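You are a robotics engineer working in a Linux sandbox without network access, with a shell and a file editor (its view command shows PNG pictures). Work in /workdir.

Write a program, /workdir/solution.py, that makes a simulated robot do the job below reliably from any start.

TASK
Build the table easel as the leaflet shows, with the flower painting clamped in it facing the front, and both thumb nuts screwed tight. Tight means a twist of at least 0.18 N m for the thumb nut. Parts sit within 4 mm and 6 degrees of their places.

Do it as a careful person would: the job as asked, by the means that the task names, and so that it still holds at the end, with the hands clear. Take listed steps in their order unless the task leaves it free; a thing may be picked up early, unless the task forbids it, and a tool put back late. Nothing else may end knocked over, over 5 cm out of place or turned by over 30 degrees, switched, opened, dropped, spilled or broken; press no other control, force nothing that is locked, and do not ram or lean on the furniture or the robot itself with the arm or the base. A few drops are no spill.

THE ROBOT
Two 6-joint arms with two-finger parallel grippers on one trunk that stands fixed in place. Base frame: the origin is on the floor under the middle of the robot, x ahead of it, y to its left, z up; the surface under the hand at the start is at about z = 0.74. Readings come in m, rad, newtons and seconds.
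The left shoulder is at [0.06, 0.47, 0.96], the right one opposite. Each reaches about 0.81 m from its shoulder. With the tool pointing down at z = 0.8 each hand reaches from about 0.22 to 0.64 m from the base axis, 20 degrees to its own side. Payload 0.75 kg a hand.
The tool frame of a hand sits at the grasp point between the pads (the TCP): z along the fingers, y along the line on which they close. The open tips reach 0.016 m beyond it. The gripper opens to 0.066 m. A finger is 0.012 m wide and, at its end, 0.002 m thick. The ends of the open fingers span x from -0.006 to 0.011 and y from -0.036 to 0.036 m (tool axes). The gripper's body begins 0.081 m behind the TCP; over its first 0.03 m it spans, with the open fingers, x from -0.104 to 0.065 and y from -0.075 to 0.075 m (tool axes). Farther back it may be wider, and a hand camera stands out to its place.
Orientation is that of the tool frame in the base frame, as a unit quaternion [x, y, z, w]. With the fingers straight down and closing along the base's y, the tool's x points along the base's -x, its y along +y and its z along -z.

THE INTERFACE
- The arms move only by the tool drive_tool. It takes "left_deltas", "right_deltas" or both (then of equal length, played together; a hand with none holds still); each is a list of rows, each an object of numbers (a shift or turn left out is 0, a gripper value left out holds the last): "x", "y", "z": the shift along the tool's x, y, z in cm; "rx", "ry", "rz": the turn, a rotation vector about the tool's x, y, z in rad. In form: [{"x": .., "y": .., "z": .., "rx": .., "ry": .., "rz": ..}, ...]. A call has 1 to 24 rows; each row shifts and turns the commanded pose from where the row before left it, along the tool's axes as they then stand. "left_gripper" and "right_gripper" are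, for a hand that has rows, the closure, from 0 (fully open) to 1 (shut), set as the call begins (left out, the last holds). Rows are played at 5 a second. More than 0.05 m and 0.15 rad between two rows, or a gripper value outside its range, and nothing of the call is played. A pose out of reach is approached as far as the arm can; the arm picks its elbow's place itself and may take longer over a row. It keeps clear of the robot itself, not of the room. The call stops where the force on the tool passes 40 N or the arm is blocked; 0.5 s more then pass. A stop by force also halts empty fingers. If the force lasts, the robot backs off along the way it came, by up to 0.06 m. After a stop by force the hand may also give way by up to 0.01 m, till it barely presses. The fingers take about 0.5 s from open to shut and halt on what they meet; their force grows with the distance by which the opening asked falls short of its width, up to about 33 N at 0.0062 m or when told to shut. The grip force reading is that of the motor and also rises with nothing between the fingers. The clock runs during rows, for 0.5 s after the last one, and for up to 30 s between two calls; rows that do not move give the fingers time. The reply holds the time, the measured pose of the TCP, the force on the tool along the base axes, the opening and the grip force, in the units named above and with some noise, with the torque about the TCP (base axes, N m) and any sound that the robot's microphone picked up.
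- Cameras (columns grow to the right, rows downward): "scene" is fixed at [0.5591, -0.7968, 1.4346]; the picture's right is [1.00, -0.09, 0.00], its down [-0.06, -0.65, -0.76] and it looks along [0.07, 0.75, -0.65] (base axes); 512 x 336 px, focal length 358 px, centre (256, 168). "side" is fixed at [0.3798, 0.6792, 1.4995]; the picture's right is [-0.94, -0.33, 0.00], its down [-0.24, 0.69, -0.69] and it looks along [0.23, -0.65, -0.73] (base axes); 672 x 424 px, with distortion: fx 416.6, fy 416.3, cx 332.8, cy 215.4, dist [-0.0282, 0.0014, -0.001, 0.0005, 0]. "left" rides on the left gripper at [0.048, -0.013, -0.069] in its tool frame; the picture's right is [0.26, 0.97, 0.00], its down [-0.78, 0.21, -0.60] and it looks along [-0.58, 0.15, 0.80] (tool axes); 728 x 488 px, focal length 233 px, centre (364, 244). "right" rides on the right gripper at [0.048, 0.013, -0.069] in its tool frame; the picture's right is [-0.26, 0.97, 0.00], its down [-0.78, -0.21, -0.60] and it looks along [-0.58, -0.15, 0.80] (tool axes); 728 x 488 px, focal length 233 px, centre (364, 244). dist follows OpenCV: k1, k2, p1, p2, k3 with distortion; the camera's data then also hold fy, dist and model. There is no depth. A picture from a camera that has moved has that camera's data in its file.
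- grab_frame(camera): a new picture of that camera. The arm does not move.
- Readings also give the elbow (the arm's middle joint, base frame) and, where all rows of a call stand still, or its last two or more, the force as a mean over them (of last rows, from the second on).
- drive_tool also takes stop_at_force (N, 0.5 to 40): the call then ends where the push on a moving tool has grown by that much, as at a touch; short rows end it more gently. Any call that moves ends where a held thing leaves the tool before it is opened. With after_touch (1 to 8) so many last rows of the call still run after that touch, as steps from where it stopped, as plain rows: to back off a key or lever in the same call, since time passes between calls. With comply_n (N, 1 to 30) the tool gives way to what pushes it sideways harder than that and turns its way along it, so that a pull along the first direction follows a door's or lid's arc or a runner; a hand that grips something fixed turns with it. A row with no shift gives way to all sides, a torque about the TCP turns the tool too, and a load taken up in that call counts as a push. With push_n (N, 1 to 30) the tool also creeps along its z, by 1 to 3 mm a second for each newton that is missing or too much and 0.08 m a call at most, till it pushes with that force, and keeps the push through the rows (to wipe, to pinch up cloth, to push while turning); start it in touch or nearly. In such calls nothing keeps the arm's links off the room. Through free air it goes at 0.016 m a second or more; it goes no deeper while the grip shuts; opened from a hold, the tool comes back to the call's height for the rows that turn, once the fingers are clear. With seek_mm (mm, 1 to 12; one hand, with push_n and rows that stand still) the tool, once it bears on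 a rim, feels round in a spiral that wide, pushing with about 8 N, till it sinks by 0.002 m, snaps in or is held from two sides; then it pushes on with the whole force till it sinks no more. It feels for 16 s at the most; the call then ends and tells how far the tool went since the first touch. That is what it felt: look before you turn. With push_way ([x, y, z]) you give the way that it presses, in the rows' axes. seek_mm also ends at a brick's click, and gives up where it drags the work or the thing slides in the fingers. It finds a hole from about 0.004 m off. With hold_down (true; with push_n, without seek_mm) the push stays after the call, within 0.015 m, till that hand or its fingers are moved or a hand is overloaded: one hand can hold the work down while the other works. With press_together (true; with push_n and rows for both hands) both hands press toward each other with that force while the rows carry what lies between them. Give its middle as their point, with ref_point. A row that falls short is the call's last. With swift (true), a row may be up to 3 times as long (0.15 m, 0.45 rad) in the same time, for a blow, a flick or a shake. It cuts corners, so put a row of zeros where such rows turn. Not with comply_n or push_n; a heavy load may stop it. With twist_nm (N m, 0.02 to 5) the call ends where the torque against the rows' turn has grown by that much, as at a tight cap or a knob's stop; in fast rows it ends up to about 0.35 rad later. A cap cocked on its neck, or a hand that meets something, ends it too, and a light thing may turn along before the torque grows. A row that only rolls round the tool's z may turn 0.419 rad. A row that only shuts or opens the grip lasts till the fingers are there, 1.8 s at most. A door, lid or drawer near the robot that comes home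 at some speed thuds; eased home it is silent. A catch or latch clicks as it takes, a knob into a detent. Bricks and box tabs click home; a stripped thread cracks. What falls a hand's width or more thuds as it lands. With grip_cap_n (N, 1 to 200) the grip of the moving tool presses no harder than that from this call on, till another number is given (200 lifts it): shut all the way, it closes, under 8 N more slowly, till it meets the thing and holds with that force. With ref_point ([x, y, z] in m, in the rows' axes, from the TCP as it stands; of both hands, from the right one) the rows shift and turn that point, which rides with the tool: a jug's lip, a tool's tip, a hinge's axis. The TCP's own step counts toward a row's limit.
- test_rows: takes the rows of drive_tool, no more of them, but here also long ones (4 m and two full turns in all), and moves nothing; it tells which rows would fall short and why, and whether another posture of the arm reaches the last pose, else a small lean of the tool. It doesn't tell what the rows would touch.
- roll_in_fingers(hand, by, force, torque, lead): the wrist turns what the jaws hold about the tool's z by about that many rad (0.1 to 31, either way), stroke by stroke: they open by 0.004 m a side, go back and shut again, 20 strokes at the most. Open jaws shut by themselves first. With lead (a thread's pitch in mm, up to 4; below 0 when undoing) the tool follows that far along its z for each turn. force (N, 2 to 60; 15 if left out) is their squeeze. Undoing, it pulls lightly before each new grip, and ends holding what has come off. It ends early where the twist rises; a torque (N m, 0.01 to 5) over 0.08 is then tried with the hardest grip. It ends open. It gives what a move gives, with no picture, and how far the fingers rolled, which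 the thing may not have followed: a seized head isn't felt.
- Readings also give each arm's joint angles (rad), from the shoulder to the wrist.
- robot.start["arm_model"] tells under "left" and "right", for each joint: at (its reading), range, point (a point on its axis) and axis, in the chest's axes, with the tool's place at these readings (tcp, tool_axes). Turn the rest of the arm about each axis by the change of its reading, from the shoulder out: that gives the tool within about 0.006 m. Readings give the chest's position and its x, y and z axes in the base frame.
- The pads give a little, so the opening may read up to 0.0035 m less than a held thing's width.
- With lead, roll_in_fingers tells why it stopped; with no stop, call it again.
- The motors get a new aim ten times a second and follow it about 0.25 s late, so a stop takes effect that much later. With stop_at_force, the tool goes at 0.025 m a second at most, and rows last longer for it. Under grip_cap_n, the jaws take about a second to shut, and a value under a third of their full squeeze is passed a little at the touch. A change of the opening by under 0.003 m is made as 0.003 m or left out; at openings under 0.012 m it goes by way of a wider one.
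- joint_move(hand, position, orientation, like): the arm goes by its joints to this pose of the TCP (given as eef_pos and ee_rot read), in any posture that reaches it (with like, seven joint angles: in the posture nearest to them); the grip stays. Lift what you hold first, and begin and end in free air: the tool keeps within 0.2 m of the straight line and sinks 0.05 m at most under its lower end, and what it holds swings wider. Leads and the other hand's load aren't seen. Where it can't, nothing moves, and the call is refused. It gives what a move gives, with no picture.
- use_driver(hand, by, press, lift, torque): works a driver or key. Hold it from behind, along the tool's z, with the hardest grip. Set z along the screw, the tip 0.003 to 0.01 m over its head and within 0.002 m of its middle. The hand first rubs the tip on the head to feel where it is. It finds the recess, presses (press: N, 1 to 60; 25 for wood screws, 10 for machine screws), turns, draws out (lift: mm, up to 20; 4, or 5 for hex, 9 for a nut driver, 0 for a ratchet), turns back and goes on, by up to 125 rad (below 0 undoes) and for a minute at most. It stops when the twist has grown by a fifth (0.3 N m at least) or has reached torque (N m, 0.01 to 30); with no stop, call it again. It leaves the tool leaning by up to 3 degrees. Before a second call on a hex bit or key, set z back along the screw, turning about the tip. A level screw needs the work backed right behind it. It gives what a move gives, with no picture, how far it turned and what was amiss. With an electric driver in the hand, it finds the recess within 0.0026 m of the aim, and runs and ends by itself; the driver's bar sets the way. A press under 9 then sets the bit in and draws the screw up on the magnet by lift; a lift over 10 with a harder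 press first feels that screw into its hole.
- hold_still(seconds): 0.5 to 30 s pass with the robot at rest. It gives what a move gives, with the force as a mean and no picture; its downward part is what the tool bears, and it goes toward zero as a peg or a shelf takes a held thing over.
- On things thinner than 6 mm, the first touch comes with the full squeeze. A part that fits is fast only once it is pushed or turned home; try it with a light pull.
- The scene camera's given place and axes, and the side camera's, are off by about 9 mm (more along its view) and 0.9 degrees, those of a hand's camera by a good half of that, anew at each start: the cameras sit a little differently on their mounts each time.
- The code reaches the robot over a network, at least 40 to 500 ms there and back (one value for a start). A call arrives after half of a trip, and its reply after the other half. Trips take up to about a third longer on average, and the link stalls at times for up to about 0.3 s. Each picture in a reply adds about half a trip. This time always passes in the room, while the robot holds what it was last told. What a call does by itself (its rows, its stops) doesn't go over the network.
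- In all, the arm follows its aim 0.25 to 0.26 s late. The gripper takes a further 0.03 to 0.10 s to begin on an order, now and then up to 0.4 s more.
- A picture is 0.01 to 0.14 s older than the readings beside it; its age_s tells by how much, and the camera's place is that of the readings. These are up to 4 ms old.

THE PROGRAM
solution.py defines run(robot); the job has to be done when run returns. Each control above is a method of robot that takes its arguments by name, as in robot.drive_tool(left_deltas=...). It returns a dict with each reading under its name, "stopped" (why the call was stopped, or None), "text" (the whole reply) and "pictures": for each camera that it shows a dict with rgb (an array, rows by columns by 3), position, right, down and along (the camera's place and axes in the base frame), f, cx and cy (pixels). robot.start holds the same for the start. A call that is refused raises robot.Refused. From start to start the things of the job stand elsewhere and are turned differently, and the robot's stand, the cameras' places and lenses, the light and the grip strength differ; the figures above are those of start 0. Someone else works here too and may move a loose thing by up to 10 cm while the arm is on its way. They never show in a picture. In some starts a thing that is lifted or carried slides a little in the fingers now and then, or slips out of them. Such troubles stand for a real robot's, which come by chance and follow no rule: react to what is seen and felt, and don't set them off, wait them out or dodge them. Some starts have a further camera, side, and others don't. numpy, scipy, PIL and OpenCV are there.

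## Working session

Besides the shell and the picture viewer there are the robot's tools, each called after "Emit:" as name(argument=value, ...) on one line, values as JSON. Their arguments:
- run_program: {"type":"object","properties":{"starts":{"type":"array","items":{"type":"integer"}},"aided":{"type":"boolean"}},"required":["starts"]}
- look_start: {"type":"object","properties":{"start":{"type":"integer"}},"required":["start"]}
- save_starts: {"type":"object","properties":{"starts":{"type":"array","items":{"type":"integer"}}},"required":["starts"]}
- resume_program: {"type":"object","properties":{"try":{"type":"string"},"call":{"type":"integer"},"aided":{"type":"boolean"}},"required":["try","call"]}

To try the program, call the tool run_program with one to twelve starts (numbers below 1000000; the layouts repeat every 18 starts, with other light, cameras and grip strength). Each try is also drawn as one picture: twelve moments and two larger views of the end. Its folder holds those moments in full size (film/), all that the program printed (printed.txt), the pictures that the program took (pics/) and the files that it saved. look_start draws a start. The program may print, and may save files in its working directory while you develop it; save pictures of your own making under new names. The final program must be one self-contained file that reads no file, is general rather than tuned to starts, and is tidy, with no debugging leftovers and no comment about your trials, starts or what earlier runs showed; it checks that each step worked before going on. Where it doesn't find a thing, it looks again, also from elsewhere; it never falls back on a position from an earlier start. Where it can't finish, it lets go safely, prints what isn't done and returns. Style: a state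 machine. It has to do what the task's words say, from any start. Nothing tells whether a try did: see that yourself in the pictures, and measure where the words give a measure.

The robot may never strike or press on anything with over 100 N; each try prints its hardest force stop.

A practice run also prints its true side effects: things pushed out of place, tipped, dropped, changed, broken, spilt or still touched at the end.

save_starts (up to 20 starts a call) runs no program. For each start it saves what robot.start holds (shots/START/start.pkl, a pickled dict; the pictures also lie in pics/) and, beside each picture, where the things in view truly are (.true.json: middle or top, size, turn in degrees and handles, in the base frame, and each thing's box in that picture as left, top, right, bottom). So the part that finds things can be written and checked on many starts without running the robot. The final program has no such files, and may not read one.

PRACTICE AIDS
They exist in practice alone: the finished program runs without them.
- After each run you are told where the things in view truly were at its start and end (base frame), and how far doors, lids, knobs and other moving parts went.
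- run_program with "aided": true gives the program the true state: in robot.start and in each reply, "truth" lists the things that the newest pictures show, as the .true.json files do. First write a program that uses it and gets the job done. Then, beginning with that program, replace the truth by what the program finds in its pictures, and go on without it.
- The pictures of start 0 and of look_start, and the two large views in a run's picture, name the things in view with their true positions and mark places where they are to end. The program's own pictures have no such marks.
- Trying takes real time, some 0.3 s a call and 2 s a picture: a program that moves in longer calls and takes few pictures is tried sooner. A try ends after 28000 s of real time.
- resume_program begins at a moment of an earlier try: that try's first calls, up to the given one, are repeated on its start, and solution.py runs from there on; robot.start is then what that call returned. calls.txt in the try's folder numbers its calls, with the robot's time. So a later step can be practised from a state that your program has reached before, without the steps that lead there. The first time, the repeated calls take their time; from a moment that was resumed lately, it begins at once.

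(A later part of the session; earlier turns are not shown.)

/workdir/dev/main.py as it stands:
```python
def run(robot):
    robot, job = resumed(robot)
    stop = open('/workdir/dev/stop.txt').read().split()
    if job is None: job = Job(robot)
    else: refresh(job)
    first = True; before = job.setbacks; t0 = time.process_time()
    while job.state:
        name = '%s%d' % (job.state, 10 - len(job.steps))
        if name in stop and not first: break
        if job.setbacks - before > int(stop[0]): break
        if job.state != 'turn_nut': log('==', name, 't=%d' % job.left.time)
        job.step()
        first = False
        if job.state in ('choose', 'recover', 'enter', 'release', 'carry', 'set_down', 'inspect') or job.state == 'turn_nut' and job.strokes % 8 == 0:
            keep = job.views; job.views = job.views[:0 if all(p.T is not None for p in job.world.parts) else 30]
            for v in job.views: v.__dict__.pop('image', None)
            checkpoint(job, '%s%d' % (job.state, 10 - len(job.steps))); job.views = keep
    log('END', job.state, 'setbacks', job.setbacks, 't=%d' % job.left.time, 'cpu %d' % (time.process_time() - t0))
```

Emit:
run_program(starts=[363,360,366,367,368,369,370,371,372,373,374,375], aided=true)

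```text
start 363: the program ran to its end; ended at 3258 s after 1384 calls; force stops 0; side effects: none; picture: runs/066_start363/film.png
truly, at the start (base frame, m): easel upright middle [0.541, -0.294, 0.763], turned -176.0 degrees; stop pin middle [0.486, -0.194, 0.767], turned -117.0 degrees; easel upright middle [0.605, -0.29, 0.763], turned -176.0 degrees; stop pin middle [0.575, -0.14, 0.757], turned 136.0 degrees; easel ledge middle [0.482, 0.268, 0.761], turned -86.0 degrees; flower painting middle [0.678, 0.281, 0.808], turned -86.0 degrees; canvas clamp middle [0.563, 0.274, 0.757], turned -86.0 degrees; head rail middle [0.629, 0.278, 0.755], turned -86.0 degrees; thumb nut middle [0.462, -0.294, 0.756], turned 151.0 degrees; thumb nut middle [0.477, -0.391, 0.756], turned 94.0 degrees; easel base middle [0.594, -0.005, 0.765], turned -90.0 degrees; upright board middle [0.533, -0.294, 0.754], turned -86.0 degrees; rail board middle [0.574, 0.274, 0.754], turned -86.0 degrees
truly, at the end (base frame, m): easel upright middle [0.55, 0.063, 0.876], turned -67.0 degrees; stop pin middle [0.592, -0.048, 0.815], turned 96.0 degrees; easel upright middle [0.597, -0.046, 0.876], turned -67.0 degrees; stop pin middle [0.544, 0.061, 0.815], turned -64.0 degrees; easel ledge middle [0.567, 0.006, 0.834], turned -67.0 degrees; flower painting middle [0.557, 0.001, 0.894], turned -67.0 degrees; canvas clamp middle [0.566, 0.005, 0.958], turned -67.0 degrees; head rail middle [0.573, 0.008, 0.987], turned -67.0 degrees; thumb nut middle [0.596, -0.047, 1.002], turned 118.0 degrees; thumb nut middle [0.549, 0.063, 1.002], turned 163.0 degrees; upright board middle [0.533, -0.294, 0.754], turned -86.0 degrees; rail board middle [0.574, 0.275, 0.754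], turned -86.0 degrees
carry: the head rail has left the fingers
take: the thumb nut is no longer where it was
turn_nut: a stroke on the thumb nut failed: the fingers missed it
turn_nut: a stroke on the thumb nut failed: the fingers missed it
The easel is built and both thumb nuts are tight.

start 360: the program ran to its end; ended at 2961 s after 1299 calls; force stops 0; side effects: none; picture: runs/066_start360/film.png
truly, at the start (base frame, m): easel upright middle [0.557, -0.281, 0.763], turned -179.0 degrees; stop pin middle [0.454, -0.152, 0.765], turned 72.0 degrees; easel upright middle [0.621, -0.281, 0.763], turned -179.0 degrees; stop pin middle [0.51, -0.132, 0.757], turned 165.0 degrees; easel ledge middle [0.478, 0.291, 0.761], turned -93.0 degrees; flower painting middle [0.674, 0.281, 0.808], turned -93.0 degrees; canvas clamp middle [0.559, 0.287, 0.757], turned -93.0 degrees; head rail middle [0.625, 0.283, 0.755], turned -93.0 degrees; thumb nut middle [0.487, -0.307, 0.756], turned 91.0 degrees; thumb nut middle [0.507, -0.416, 0.756], turned 84.0 degrees; upright board middle [0.549, -0.281, 0.754], turned -89.0 degrees; easel base middle [0.594, -0.005, 0.765], turned -90.0 degrees; violet bottle cap middle [0.731, -0.134, 0.746], turned -21.0 degrees
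truly, at the end (base frame, m): easel upright middle [0.544, 0.066, 0.876], turned -65.0 degrees; stop pin middle [0.589, -0.045, 0.815], turned 113.0 degrees; easel upright middle [0.594, -0.043, 0.876], turned -66.0 degrees; stop pin middle [0.538, 0.064, 0.815], turned -61.0 degrees; easel ledge middle [0.562, 0.009, 0.834], turned -65.0 degrees; flower painting middle [0.553, 0.005, 0.895], turned -66.0 degrees; canvas clamp middle [0.561, 0.008, 0.958], turned -65.0 degrees; head rail middle [0.568, 0.01, 0.987], turned -65.0 degrees; thumb nut middle [0.593, -0.043, 1.002], turned 57.0 degrees; thumb nut middle [0.543, 0.065, 1.002], turned 48.0 degrees; upright board middle [0.549, -0.281, 0.754], turned -89.0 degrees; rail board middle [0.57, 0.286, 0.754], turned -93.0 degrees
carry: the head rail has left the fingers
The easel is built and both thumb nuts are tight.

start 366: the program ran to its end; ended at 2784 s after 1343 calls; force stops 0; side effects: none; picture: runs/066_start366/film.png
truly, at the start (base frame, m): easel upright middle [0.552, -0.25, 0.763], turned 175.0 degrees; stop pin middle [0.465, -0.121, 0.766], turned 158.0 degrees; easel upright middle [0.616, -0.255, 0.763], turned 175.0 degrees; stop pin middle [0.436, -0.226, 0.757], turned 144.0 degrees; easel ledge middle [0.461, 0.364, 0.761], turned 80.0 degrees; flower painting middle [0.661, 0.3, 0.808], turned -97.0 degrees; canvas clamp middle [0.547, 0.314, 0.757], turned -97.0 degrees; head rail middle [0.613, 0.306, 0.755], turned -97.0 degrees; thumb nut middle [0.481, -0.268, 0.756], turned 85.0 degrees; thumb nut middle [0.462, -0.318, 0.756], turned 160.0 degrees; easel base middle [0.594, 0.045, 0.765], turned -90.0 degrees; rail board middle [0.558,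 0.313, 0.754], turned -97.0 degrees; upright board middle [0.544, -0.248, 0.754], turned -95.0 degrees
truly, at the end (base frame, m): easel upright middle [0.544, 0.098, 0.875], turned -68.0 degrees; stop pin middle [0.582, -0.015, 0.815], turned 112.0 degrees; easel upright middle [0.588, -0.013, 0.875], turned -68.0 degrees; stop pin middle [0.538, 0.096, 0.815], turned 111.0 degrees; easel ledge middle [0.559, 0.04, 0.834], turned -68.0 degrees; flower painting middle [0.549, 0.036, 0.895], turned -69.0 degrees; canvas clamp middle [0.559, 0.04, 0.958], turned -68.0 degrees; head rail middle [0.566, 0.043, 0.987], turned -68.0 degrees; thumb nut middle [0.544, 0.098, 1.002], turned 120.0 degrees; thumb nut middle [0.588, -0.013, 1.002], turned 53.0 degrees; rail board middle [0.558, 0.313, 0.754], turned -97.0 degrees; upright board middle [0.545, -0.249, 0.754], turned -95.0 degrees
take: the ledge is no longer where it was
The easel is built and both thumb nuts are tight.

start 367: the program ran to its end; ended at 2774 s after 1254 calls; force stops 0; side effects: none; picture: runs/066_start367/film.png
truly, at the start (base frame, m): easel upright middle [0.437, -0.217, 0.763], turned -179.0 degrees; stop pin middle [0.34, -0.133, 0.767], turned 177.0 degrees; easel upright middle [0.501, -0.216, 0.763], turned -179.0 degrees; stop pin middle [0.556, -0.184, 0.757], turned 32.0 degrees; easel ledge middle [0.349, 0.332, 0.761], turned -91.0 degrees; flower painting middle [0.545, 0.328, 0.808], turned -91.0 degrees; canvas clamp middle [0.43, 0.331, 0.757], turned -91.0 degrees; head rail middle [0.496, 0.329, 0.755], turned -91.0 degrees; thumb nut middle [0.382, -0.23, 0.756], turned 49.0 degrees; thumb nut middle [0.381, -0.357, 0.756], turned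 -18.0 degrees; upright board middle [0.429, -0.217, 0.754], turned -89.0 degrees; easel base middle [0.494, 0.045, 0.765], turned -90.0 degrees; violet bottle cap middle [0.631, -0.084, 0.746], turned -21.0 degrees; rail board middle [0.44, 0.33, 0.754], turned -91.0 degrees; white bottle cap middle [0.659, -0.019, 0.746], turned 77.0 degrees
truly, at the end (base frame, m): easel upright middle [0.524, -0.002, 0.875], turned -72.0 degrees; stop pin middle [0.518, -0.004, 0.815], turned 107.0 degrees; easel upright middle [0.486, 0.111, 0.875], turned -71.0 degrees; stop pin middle [0.48, 0.11, 0.815], turned 108.0 degrees; easel ledge middle [0.498, 0.052, 0.834], turned -71.0 degrees; flower painting middle [0.49, 0.049, 0.895], turned -72.0 degrees; canvas clamp middle [0.497, 0.052, 0.958], turned -72.0 degrees; head rail middle [0.504, 0.054, 0.987], turned -71.0 degrees; thumb nut middle [0.523, -0.002, 1.002], turned -87.0 degrees; thumb nut middle [0.485, 0.111, 1.002], turned -128.0 degrees; rail board middle [0.44, 0.33, 0.754], turned -91.0 degrees; upright board middle [0.43, -0.217, 0.754], turned -89.0 degrees; cork ring middle [0.659, 0.355, 0.744], turned 90.0 degrees; cork ring middle [0.644, 0.275, 0.744], turned 90.0 degrees; peg picture board middle [0.694, -0.415, 0.754], turned -90.0 degrees
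The easel is built and both thumb nuts are tight.

start 368: the program ran to its end; ended at 2782 s after 1251 calls; force stops 0; side effects: none; picture: runs/066_start368/film.png
truly, at the start (base frame, m): easel upright middle [0.453, -0.244, 0.763], turned 178.0 degrees; stop pin middle [0.345, -0.107, 0.757], turned 118.0 degrees; easel upright middle [0.517, -0.247, 0.763], turned 178.0 degrees; stop pin middle [0.553, -0.173, 0.757], turned 151.0 degrees; easel ledge middle [0.341, 0.279, 0.759], turned 90.0 degrees; flower painting middle [0.577, 0.28, 0.808], turned -89.0 degrees; canvas clamp middle [0.462, 0.279, 0.757], turned -89.0 degrees; head rail middle [0.528, 0.28, 0.755], turned -89.0 degrees; thumb nut middle [0.382, -0.265, 0.756], turned 88.0 degrees; thumb nut middle [0.392, -0.351, 0.756], turned 60.0 degrees; upright board middle [0.445, -0.243, 0.754], turned -92.0 degrees; easel base middle [0.494, 0.045, 0.765], turned -90.0 degrees; rail board middle [0.472, 0.279, 0.754], turned -89.0 degrees; violet bottle cap middle [0.631, -0.084, 0.746], turned -21.0 degrees; violet print cap middle [0.659, 0.185, 0.746], turned -90.0 degrees; cork ring middle [0.644, 0.275, 0.744], turned 90.0 degrees
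truly, at the end (base frame, m): easel upright middle [0.485, 0.098, 0.876], turned -70.0 degrees; stop pin middle [0.479, 0.096, 0.815], turned 110.0 degrees; easel upright middle [0.525, -0.014, 0.876], turned -70.0 degrees; stop pin middle [0.519, -0.016, 0.815], turned -70.0 degrees; easel ledge middle [0.498, 0.039, 0.834], turned -70.0 degrees; flower painting middle [0.491, 0.036, 0.895], turned -70.0 degrees; canvas clamp middle [0.499, 0.04, 0.958], turned -70.0 degrees; head rail middle [0.507, 0.043, 0.987], turned -70.0 degrees; thumb nut middle [0.526, -0.014, 1.002], turned -50.0 degrees; thumb nut middle [0.486, 0.098, 1.002], turned -28.0 degrees; rail board middle [0.472, 0.279, 0.754], turned -89.0 degrees; upright board middle [0.445, -0.243, 0.754], turned -92.0 degrees; cork ring middle [0.659, 0.355, 0.744], turned 90.0 degrees; cork ring middle [0.644, 0.275, 0.744], turned 90.0 degrees; peg picture board middle [0.694, -0.415, 0.754], turned -90.0 degrees
The easel is built and both thumb nuts are tight.

start 369: the program ran to its end; ended at 3359 s after 1386 calls; force stops 0; side effects: none; picture: runs/066_start369/film.png
truly, at the start (base frame, m): easel upright middle [0.551, -0.247, 0.763], turned -177.0 degrees; stop pin middle [0.505, -0.123, 0.765], turned 23.0 degrees; easel upright middle [0.615, -0.244, 0.763], turned -177.0 degrees; stop pin middle [0.649, -0.205, 0.757], turned 13.0 degrees; easel ledge middle [0.459, 0.276, 0.761], turned -76.0 degrees; flower painting middle [0.666, 0.317, 0.808], turned -91.0 degrees; canvas clamp middle [0.551, 0.319, 0.757], turned -91.0 degrees; head rail middle [0.617, 0.318, 0.755], turned -91.0 degrees; thumb nut middle [0.476, -0.264, 0.756], turned 35.0 degrees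; thumb nut middle [0.47, -0.329, 0.756], turned 157.0 degrees; upright board middle [0.543, -0.247, 0.754], turned -87.0 degrees; easel base middle [0.594, 0.045, 0.765], turned -90.0 degrees; rail board middle [0.561, 0.319, 0.754], turned -91.0 degrees
truly, at the end (base frame, m): easel upright middle [0.546, 0.097, 0.875], turned -65.0 degrees; stop pin middle [0.54, 0.094, 0.815], turned 111.0 degrees; easel upright middle [0.595, -0.012, 0.875], turned -66.0 degrees; stop pin middle [0.59, -0.014, 0.815], turned 111.0 degrees; easel ledge middle [0.564, 0.039, 0.834], turned -66.0 degrees; flower painting middle [0.555, 0.035, 0.895], turned -66.0 degrees; canvas clamp middle [0.563, 0.039, 0.958], turned -66.0 degrees; head rail middle [0.571, 0.043, 0.987], turned -66.0 degrees; thumb nut middle [0.595, -0.012, 1.002], turned 5.0 degrees; thumb nut middle [0.545, 0.097, 1.002], turned -109.0 degrees; upright board middle [0.543, -0.247, 0.754], turned -87.0 degrees; rail board middle [0.576, 0.317, 0.754], turned -88.0 degrees
The easel is built and both thumb nuts are tight.

start 370: the program ran to its end; ended at 2613 s after 1201 calls; force stops 0; side effects: none; picture: runs/066_start370/film.png
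truly, at the start (base frame, m): easel upright middle [0.443, -0.295, 0.763], turned -172.0 degrees; stop pin middle [0.464, -0.129, 0.757], turned 75.0 degrees; easel upright middle [0.507, -0.286, 0.763], turned -172.0 degrees; stop pin middle [0.532, -0.241, 0.757], turned 173.0 degrees; easel ledge middle [0.38, 0.303, 0.761], turned -92.0 degrees; flower painting middle [0.576, 0.296, 0.808], turned -92.0 degrees; canvas clamp middle [0.447, 0.304, 0.757], turned -92.0 degrees; head rail middle [0.527, 0.298, 0.755], turned -92.0 degrees; thumb nut middle [0.359, -0.325, 0.756], turned -137.0 degrees; thumb nut middle [0.387, -0.396, 0.756], turned 98.0 degrees; upright board middle [0.435, -0.295, 0.754], turned -82.0 degrees; easel base middle [0.494, -0.005, 0.765], turned -90.0 degrees; rail board middle [0.471, 0.3, 0.754], turned -92.0 degrees; violet bottle cap middle [0.631, -0.134, 0.746], turned -21.0 degrees
truly, at the end (base frame, m): easel upright middle [0.477, 0.067, 0.875], turned -67.0 degrees; stop pin middle [0.47, 0.064, 0.815], turned 112.0 degrees; easel upright middle [0.522, -0.044, 0.875], turned -67.0 degrees; stop pin middle [0.517, -0.046, 0.815], turned -65.0 degrees; easel ledge middle [0.493, 0.009, 0.834], turned -67.0 degrees; flower painting middle [0.484, 0.007, 0.895], turned -67.0 degrees; canvas clamp middle [0.493, 0.009, 0.958], turned -67.0 degrees; head rail middle [0.5, 0.012, 0.987], turned 112.0 degrees; thumb nut middle [0.477, 0.067, 1.002], turned 147.0 degrees; thumb nut middle [0.522, -0.044, 1.002], turned -38.0 degrees; upright board middle [0.435, -0.295, 0.754], turned -82.0 degrees; rail board middle [0.471, 0.3, 0.754], turned -92.0 degrees; cork ring middle [0.659, 0.305, 0.744], turned 90.0 degrees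; cork ring middle [0.644, 0.225, 0.744], turned 90.0 degrees; peg picture board middle [0.694, -0.465, 0.754], turned -90.0 degrees
take: the head rail is no longer where it was
The easel is built and both thumb nuts are tight.

start 371: the program ran to its end; ended at 2843 s after 1218 calls; force stops 0; side effects: none; picture: runs/066_start371/film.png
truly, at the start (base frame, m): easel upright middle [0.516, -0.319, 0.763], turned 178.0 degrees; stop pin middle [0.399, -0.281, 0.757], turned -124.0 degrees; easel upright middle [0.58, -0.321, 0.763], turned 178.0 degrees; stop pin middle [0.48, -0.196, 0.765], turned 159.0 degrees; easel ledge middle [0.413, 0.18, 0.761], turned -89.0 degrees; flower painting middle [0.609, 0.182, 0.808], turned -89.0 degrees; canvas clamp middle [0.494, 0.181, 0.757], turned -89.0 degrees; head rail middle [0.561, 0.182, 0.755], turned -89.0 degrees; thumb nut middle [0.446, -0.341, 0.756], turned 88.0 degrees; thumb nut middle [0.427, -0.462, 0.754], turned 134.0 degrees; upright board middle [0.508, -0.318, 0.754], turned -92.0 degrees; rail board middle [0.505, 0.181, 0.754], turned -89.0 degrees; easel base middle [0.544, -0.055, 0.765], turned -90.0 degrees; violet bottle cap middle [0.681, -0.184, 0.746], turned -21.0 degrees; white bottle cap middle [0.709, -0.119, 0.746], turned 77.0 degrees; yellow bottle cap middle [0.744, -0.185, 0.746], turned -99.0 degrees
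truly, at the end (base frame, m): easel upright middle [0.523, 0.004, 0.876], turned -76.0 degrees; stop pin middle [0.516, 0.002, 0.815], turned -72.0 degrees; easel upright middle [0.552, -0.112, 0.876], turned -76.0 degrees; stop pin middle [0.546, -0.113, 0.815], turned 103.0 degrees; easel ledge middle [0.53, -0.056, 0.834], turned -76.0 degrees; flower painting middle [0.521, -0.059, 0.895], turned -76.0 degrees; canvas clamp middle [0.531, -0.056, 0.958], turned -76.0 degrees; head rail middle [0.538, -0.054, 0.987], turned -75.0 degrees; thumb nut middle [0.553, -0.112, 1.002], turned 157.0 degrees; thumb nut middle [0.524, 0.004, 1.002], turned -95.0 degrees; upright board middle [0.508, -0.318, 0.754], turned -92.0 degrees; rail board middle [0.505, 0.181, 0.754], turned -89.0 degrees
The easel is built and both thumb nuts are tight.

start 372: the program ran to its end; ended at 3372 s after 1317 calls; force stops 0; side effects: none; picture: runs/066_start372/film.png
truly, at the start (base frame, m): easel upright middle [0.516, -0.196, 0.763], turned -178.0 degrees; stop pin middle [0.4, -0.057, 0.757], turned -5.0 degrees; easel upright middle [0.58, -0.194, 0.763], turned -178.0 degrees; stop pin middle [0.455, -0.237, 0.765], turned -160.0 degrees; easel ledge middle [0.428, 0.352, 0.761], turned -96.0 degrees; flower painting middle [0.623, 0.333, 0.808], turned -96.0 degrees; canvas clamp middle [0.508, 0.344, 0.757], turned -96.0 degrees; head rail middle [0.574, 0.337, 0.755], turned -96.0 degrees; thumb nut middle [0.437, -0.189, 0.756], turned 115.0 degrees; thumb nut middle [0.425, -0.29, 0.756], turned 18.0 degrees; upright board middle [0.508, -0.196, 0.754], turned -88.0 degrees; easel base middle [0.544, 0.095, 0.765], turned -90.0 degrees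; violet bottle cap middle [0.681, -0.034, 0.746], turned -21.0 degrees
truly, at the end (base frame, m): easel upright middle [0.523, 0.145, 0.875], turned -72.0 degrees; stop pin middle [0.517, 0.143, 0.815], turned -71.0 degrees; easel upright middle [0.562, 0.032, 0.875], turned -72.0 degrees; stop pin middle [0.555, 0.029, 0.815], turned 121.0 degrees; easel ledge middle [0.535, 0.086, 0.834], turned -71.0 degrees; flower painting middle [0.528, 0.081, 0.895], turned -72.0 degrees; canvas clamp middle [0.535, 0.086, 0.958], turned -71.0 degrees; head rail middle [0.543, 0.089, 0.987], turned -72.0 degrees; thumb nut middle [0.562, 0.032, 1.002], turned 7.0 degrees; thumb nut middle [0.523, 0.145, 1.002], turned 111.0 degrees; rail board middle [0.518, 0.343, 0.754], turned -96.0 degrees; upright board middle [0.508, -0.196, 0.754], turned -88.0 degrees; cork ring middle [0.694, 0.325, 0.744], turned 90.0 degrees; easel base middle [0.538, 0.087, 0.765], turned -71.0 degrees; cork ring middle [0.709, 0.405, 0.744], turned 90.0 degrees
The easel is built and both thumb nuts are tight.

start 373: the program ran to its end; ended at 3588 s after 1535 calls; force stops 0; side effects: none; picture: runs/066_start373/film.png
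truly, at the start (base frame, m): easel upright middle [0.551, -0.219, 0.763], turned 178.0 degrees; stop pin middle [0.444, -0.34, 0.765], turned 129.0 degrees; easel upright middle [0.615, -0.222, 0.763], turned 178.0 degrees; stop pin middle [0.507, -0.426, 0.746], turned 1.0 degrees; easel ledge middle [0.474, 0.314, 0.761], turned -98.0 degrees; flower painting middle [0.668, 0.287, 0.808], turned -98.0 degrees; canvas clamp middle [0.555, 0.303, 0.757], turned -98.0 degrees; head rail middle [0.623, 0.342, 0.755], turned 87.0 degrees; thumb nut middle [0.495, -0.229, 0.756], turned 105.0 degrees; thumb nut middle [0.481, -0.284, 0.756], turned -33.0 degrees; upright board middle [0.543, -0.219, 0.754], turned -92.0 degrees; rail board middle [0.565, 0.302, 0.754], turned -98.0 degrees; easel base middle [0.594, 0.045, 0.765], turned -90.0 degrees
truly, at the end (base frame, m): easel upright middle [0.561, 0.121, 0.876], turned -74.0 degrees; stop pin middle [0.555, 0.119, 0.815], turned -90.0 degrees; easel upright middle [0.595, 0.006, 0.876], turned -74.0 degrees; stop pin middle [0.589, 0.004, 0.815], turned 105.0 degrees; easel ledge middle [0.571, 0.061, 0.834], turned -74.0 degrees; flower painting middle [0.561, 0.059, 0.895], turned -74.0 degrees; canvas clamp middle [0.57, 0.061, 0.958], turned -74.0 degrees; head rail middle [0.578, 0.063, 0.987], turned -74.0 degrees; thumb nut middle [0.594, 0.005, 1.002], turned 18.0 degrees; thumb nut middle [0.561, 0.121, 1.002], turned 28.0 degrees; rail board middle [0.568, 0.3, 0.754], turned -96.0 degrees; upright board middle [0.543, -0.219, 0.754], turned -92.0 degrees
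take: the head rail has left the fingers
carry: the head rail has left the fingers
The easel is built and both thumb nuts are tight.

start 374: the program ran to its end; ended at 2791 s after 1221 calls; force stops 0; side effects: none; picture: runs/066_start374/film.png
truly, at the start (base frame, m): easel upright middle [0.553, -0.296, 0.763], turned -177.0 degrees; stop pin middle [0.521, -0.293, 0.754], turned 43.0 degrees; easel upright middle [0.617, -0.293, 0.763], turned -177.0 degrees; stop pin middle [0.448, -0.244, 0.765], turned 172.0 degrees; easel ledge middle [0.487, 0.232, 0.761], turned 82.0 degrees; flower painting middle [0.687, 0.278, 0.808], turned -87.0 degrees; canvas clamp middle [0.572, 0.273, 0.757], turned -87.0 degrees; head rail middle [0.638, 0.276, 0.755], turned -87.0 degrees; thumb nut middle [0.489, -0.343, 0.756], turned -130.0 degrees; thumb nut middle [0.488, -0.392, 0.756], turned 93.0 degrees; upright board middle [0.545, -0.296, 0.754], turned -87.0 degrees; easel base middle [0.594, -0.005, 0.765], turned -90.0 degrees; rail board middle [0.582, 0.273, 0.754], turned -87.0 degrees; violet bottle cap middle [0.731, -0.134, 0.746], turned -21.0 degrees
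truly, at the end (base frame, m): easel upright middle [0.546, 0.068, 0.876], turned -68.0 degrees; stop pin middle [0.584, -0.045, 0.815], turned -68.0 degrees; easel upright middle [0.59, -0.043, 0.876], turned -68.0 degrees; stop pin middle [0.54, 0.066, 0.815], turned 111.0 degrees; easel ledge middle [0.561, 0.01, 0.834], turned -68.0 degrees; flower painting middle [0.55, 0.006, 0.894], turned -69.0 degrees; canvas clamp middle [0.56, 0.009, 0.958], turned -68.0 degrees; head rail middle [0.567, 0.012, 0.987], turned -69.0 degrees; thumb nut middle [0.588, -0.044, 1.002], turned 153.0 degrees; thumb nut middle [0.544, 0.067, 1.002], turned 69.0 degrees; upright board middle [0.545, -0.296, 0.754], turned -87.0 degrees; rail board middle [0.586, 0.274, 0.754], turned -86.0 degrees
The easel is built and both thumb nuts are tight.

start 375: the program ran to its end; ended at 1077 s after 513 calls; force stops 0; side effects: easel post1 on the floor; easel pin1 on the floor; easel base was pushed out of place; picture: runs/066_start375/film.png
truly, at the start (base frame, m): easel upright middle [0.493, -0.327, 0.763], turned 177.0 degrees; stop pin middle [0.391, -0.244, 0.765], turned -105.0 degrees; easel upright middle [0.557, -0.33, 0.763], turned 177.0 degrees; stop pin middle [0.604, -0.399, 0.757], turned -4.0 degrees; easel ledge middle [0.433, 0.174, 0.761], turned 95.0 degrees; flower painting middle [0.625, 0.207, 0.808], turned -89.0 degrees; canvas clamp middle [0.51, 0.204, 0.757], turned -89.0 degrees; head rail middle [0.588, 0.231, 0.755], turned 94.0 degrees; thumb nut middle [0.422, -0.347, 0.756], turned 87.0 degrees; thumb nut middle [0.434, -0.416, 0.756], turned -33.0 degrees; upright board middle [0.485, -0.326, 0.754], turned -93.0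 degrees; easel base middle [0.544, -0.055, 0.765], turned -90.0 degrees; rail board middle [0.521, 0.204, 0.754], turned -89.0 degrees; violet bottle cap middle [0.681, -0.184, 0.746], turned -21.0 degrees; violet print cap middle [0.709, 0.085, 0.746], turned -90.0 degrees; cork ring middle [0.694, 0.175, 0.744], turned 90.0 degrees
truly, at the end (base frame, m): easel upright middle [0.237, -0.227, 0.011], turned 21.0 degrees; stop pin middle [0.188, -0.323, 0.007], turned 81.0 degrees; easel upright middle [0.432, 0.002, 0.875], turned -161.0 degrees; stop pin middle [0.604, -0.399, 0.757], turned -4.0 degrees; easel ledge middle [0.447, 0.192, 0.761], turned 105.0 degrees; flower painting middle [0.625, 0.207, 0.808], turned -89.0 degrees; canvas clamp middle [0.513, 0.205, 0.757], turned -86.0 degrees; head rail middle [0.588, 0.231, 0.755], turned 94.0 degrees; thumb nut middle [0.421, -0.452, 0.756], turned 101.0 degrees; thumb nut middle [0.449, -0.516, 0.756], turned -19.0 degrees; upright board middle [0.477, -0.416, 0.754], turned -80.0 degrees; rail board middle [0.521, 0.204, 0.754], turned -89.0 degrees
align: the upright has slid to the very tips of the fingers
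take: the upright has left the fingers
align: the upright does not show in the fingers
align: the upright does not show in the fingers
enter: the upright does not enter
set_down: there is no place to put the upright down
set_down: there is no place to put the upright down
set_down: there is no place to put the upright down
set_down: there is no place to put the upright down
set_down: there is no place to put the upright down
give_up: there is no place to put the upright down
Not done: place the upright, place the stop pin, place the stop pin, place the ledge, place the painting, place the clamp, place the head rail, place the thumb nut, place the thumb nut, tighten a thumb nut, tighten a thumb nut
```

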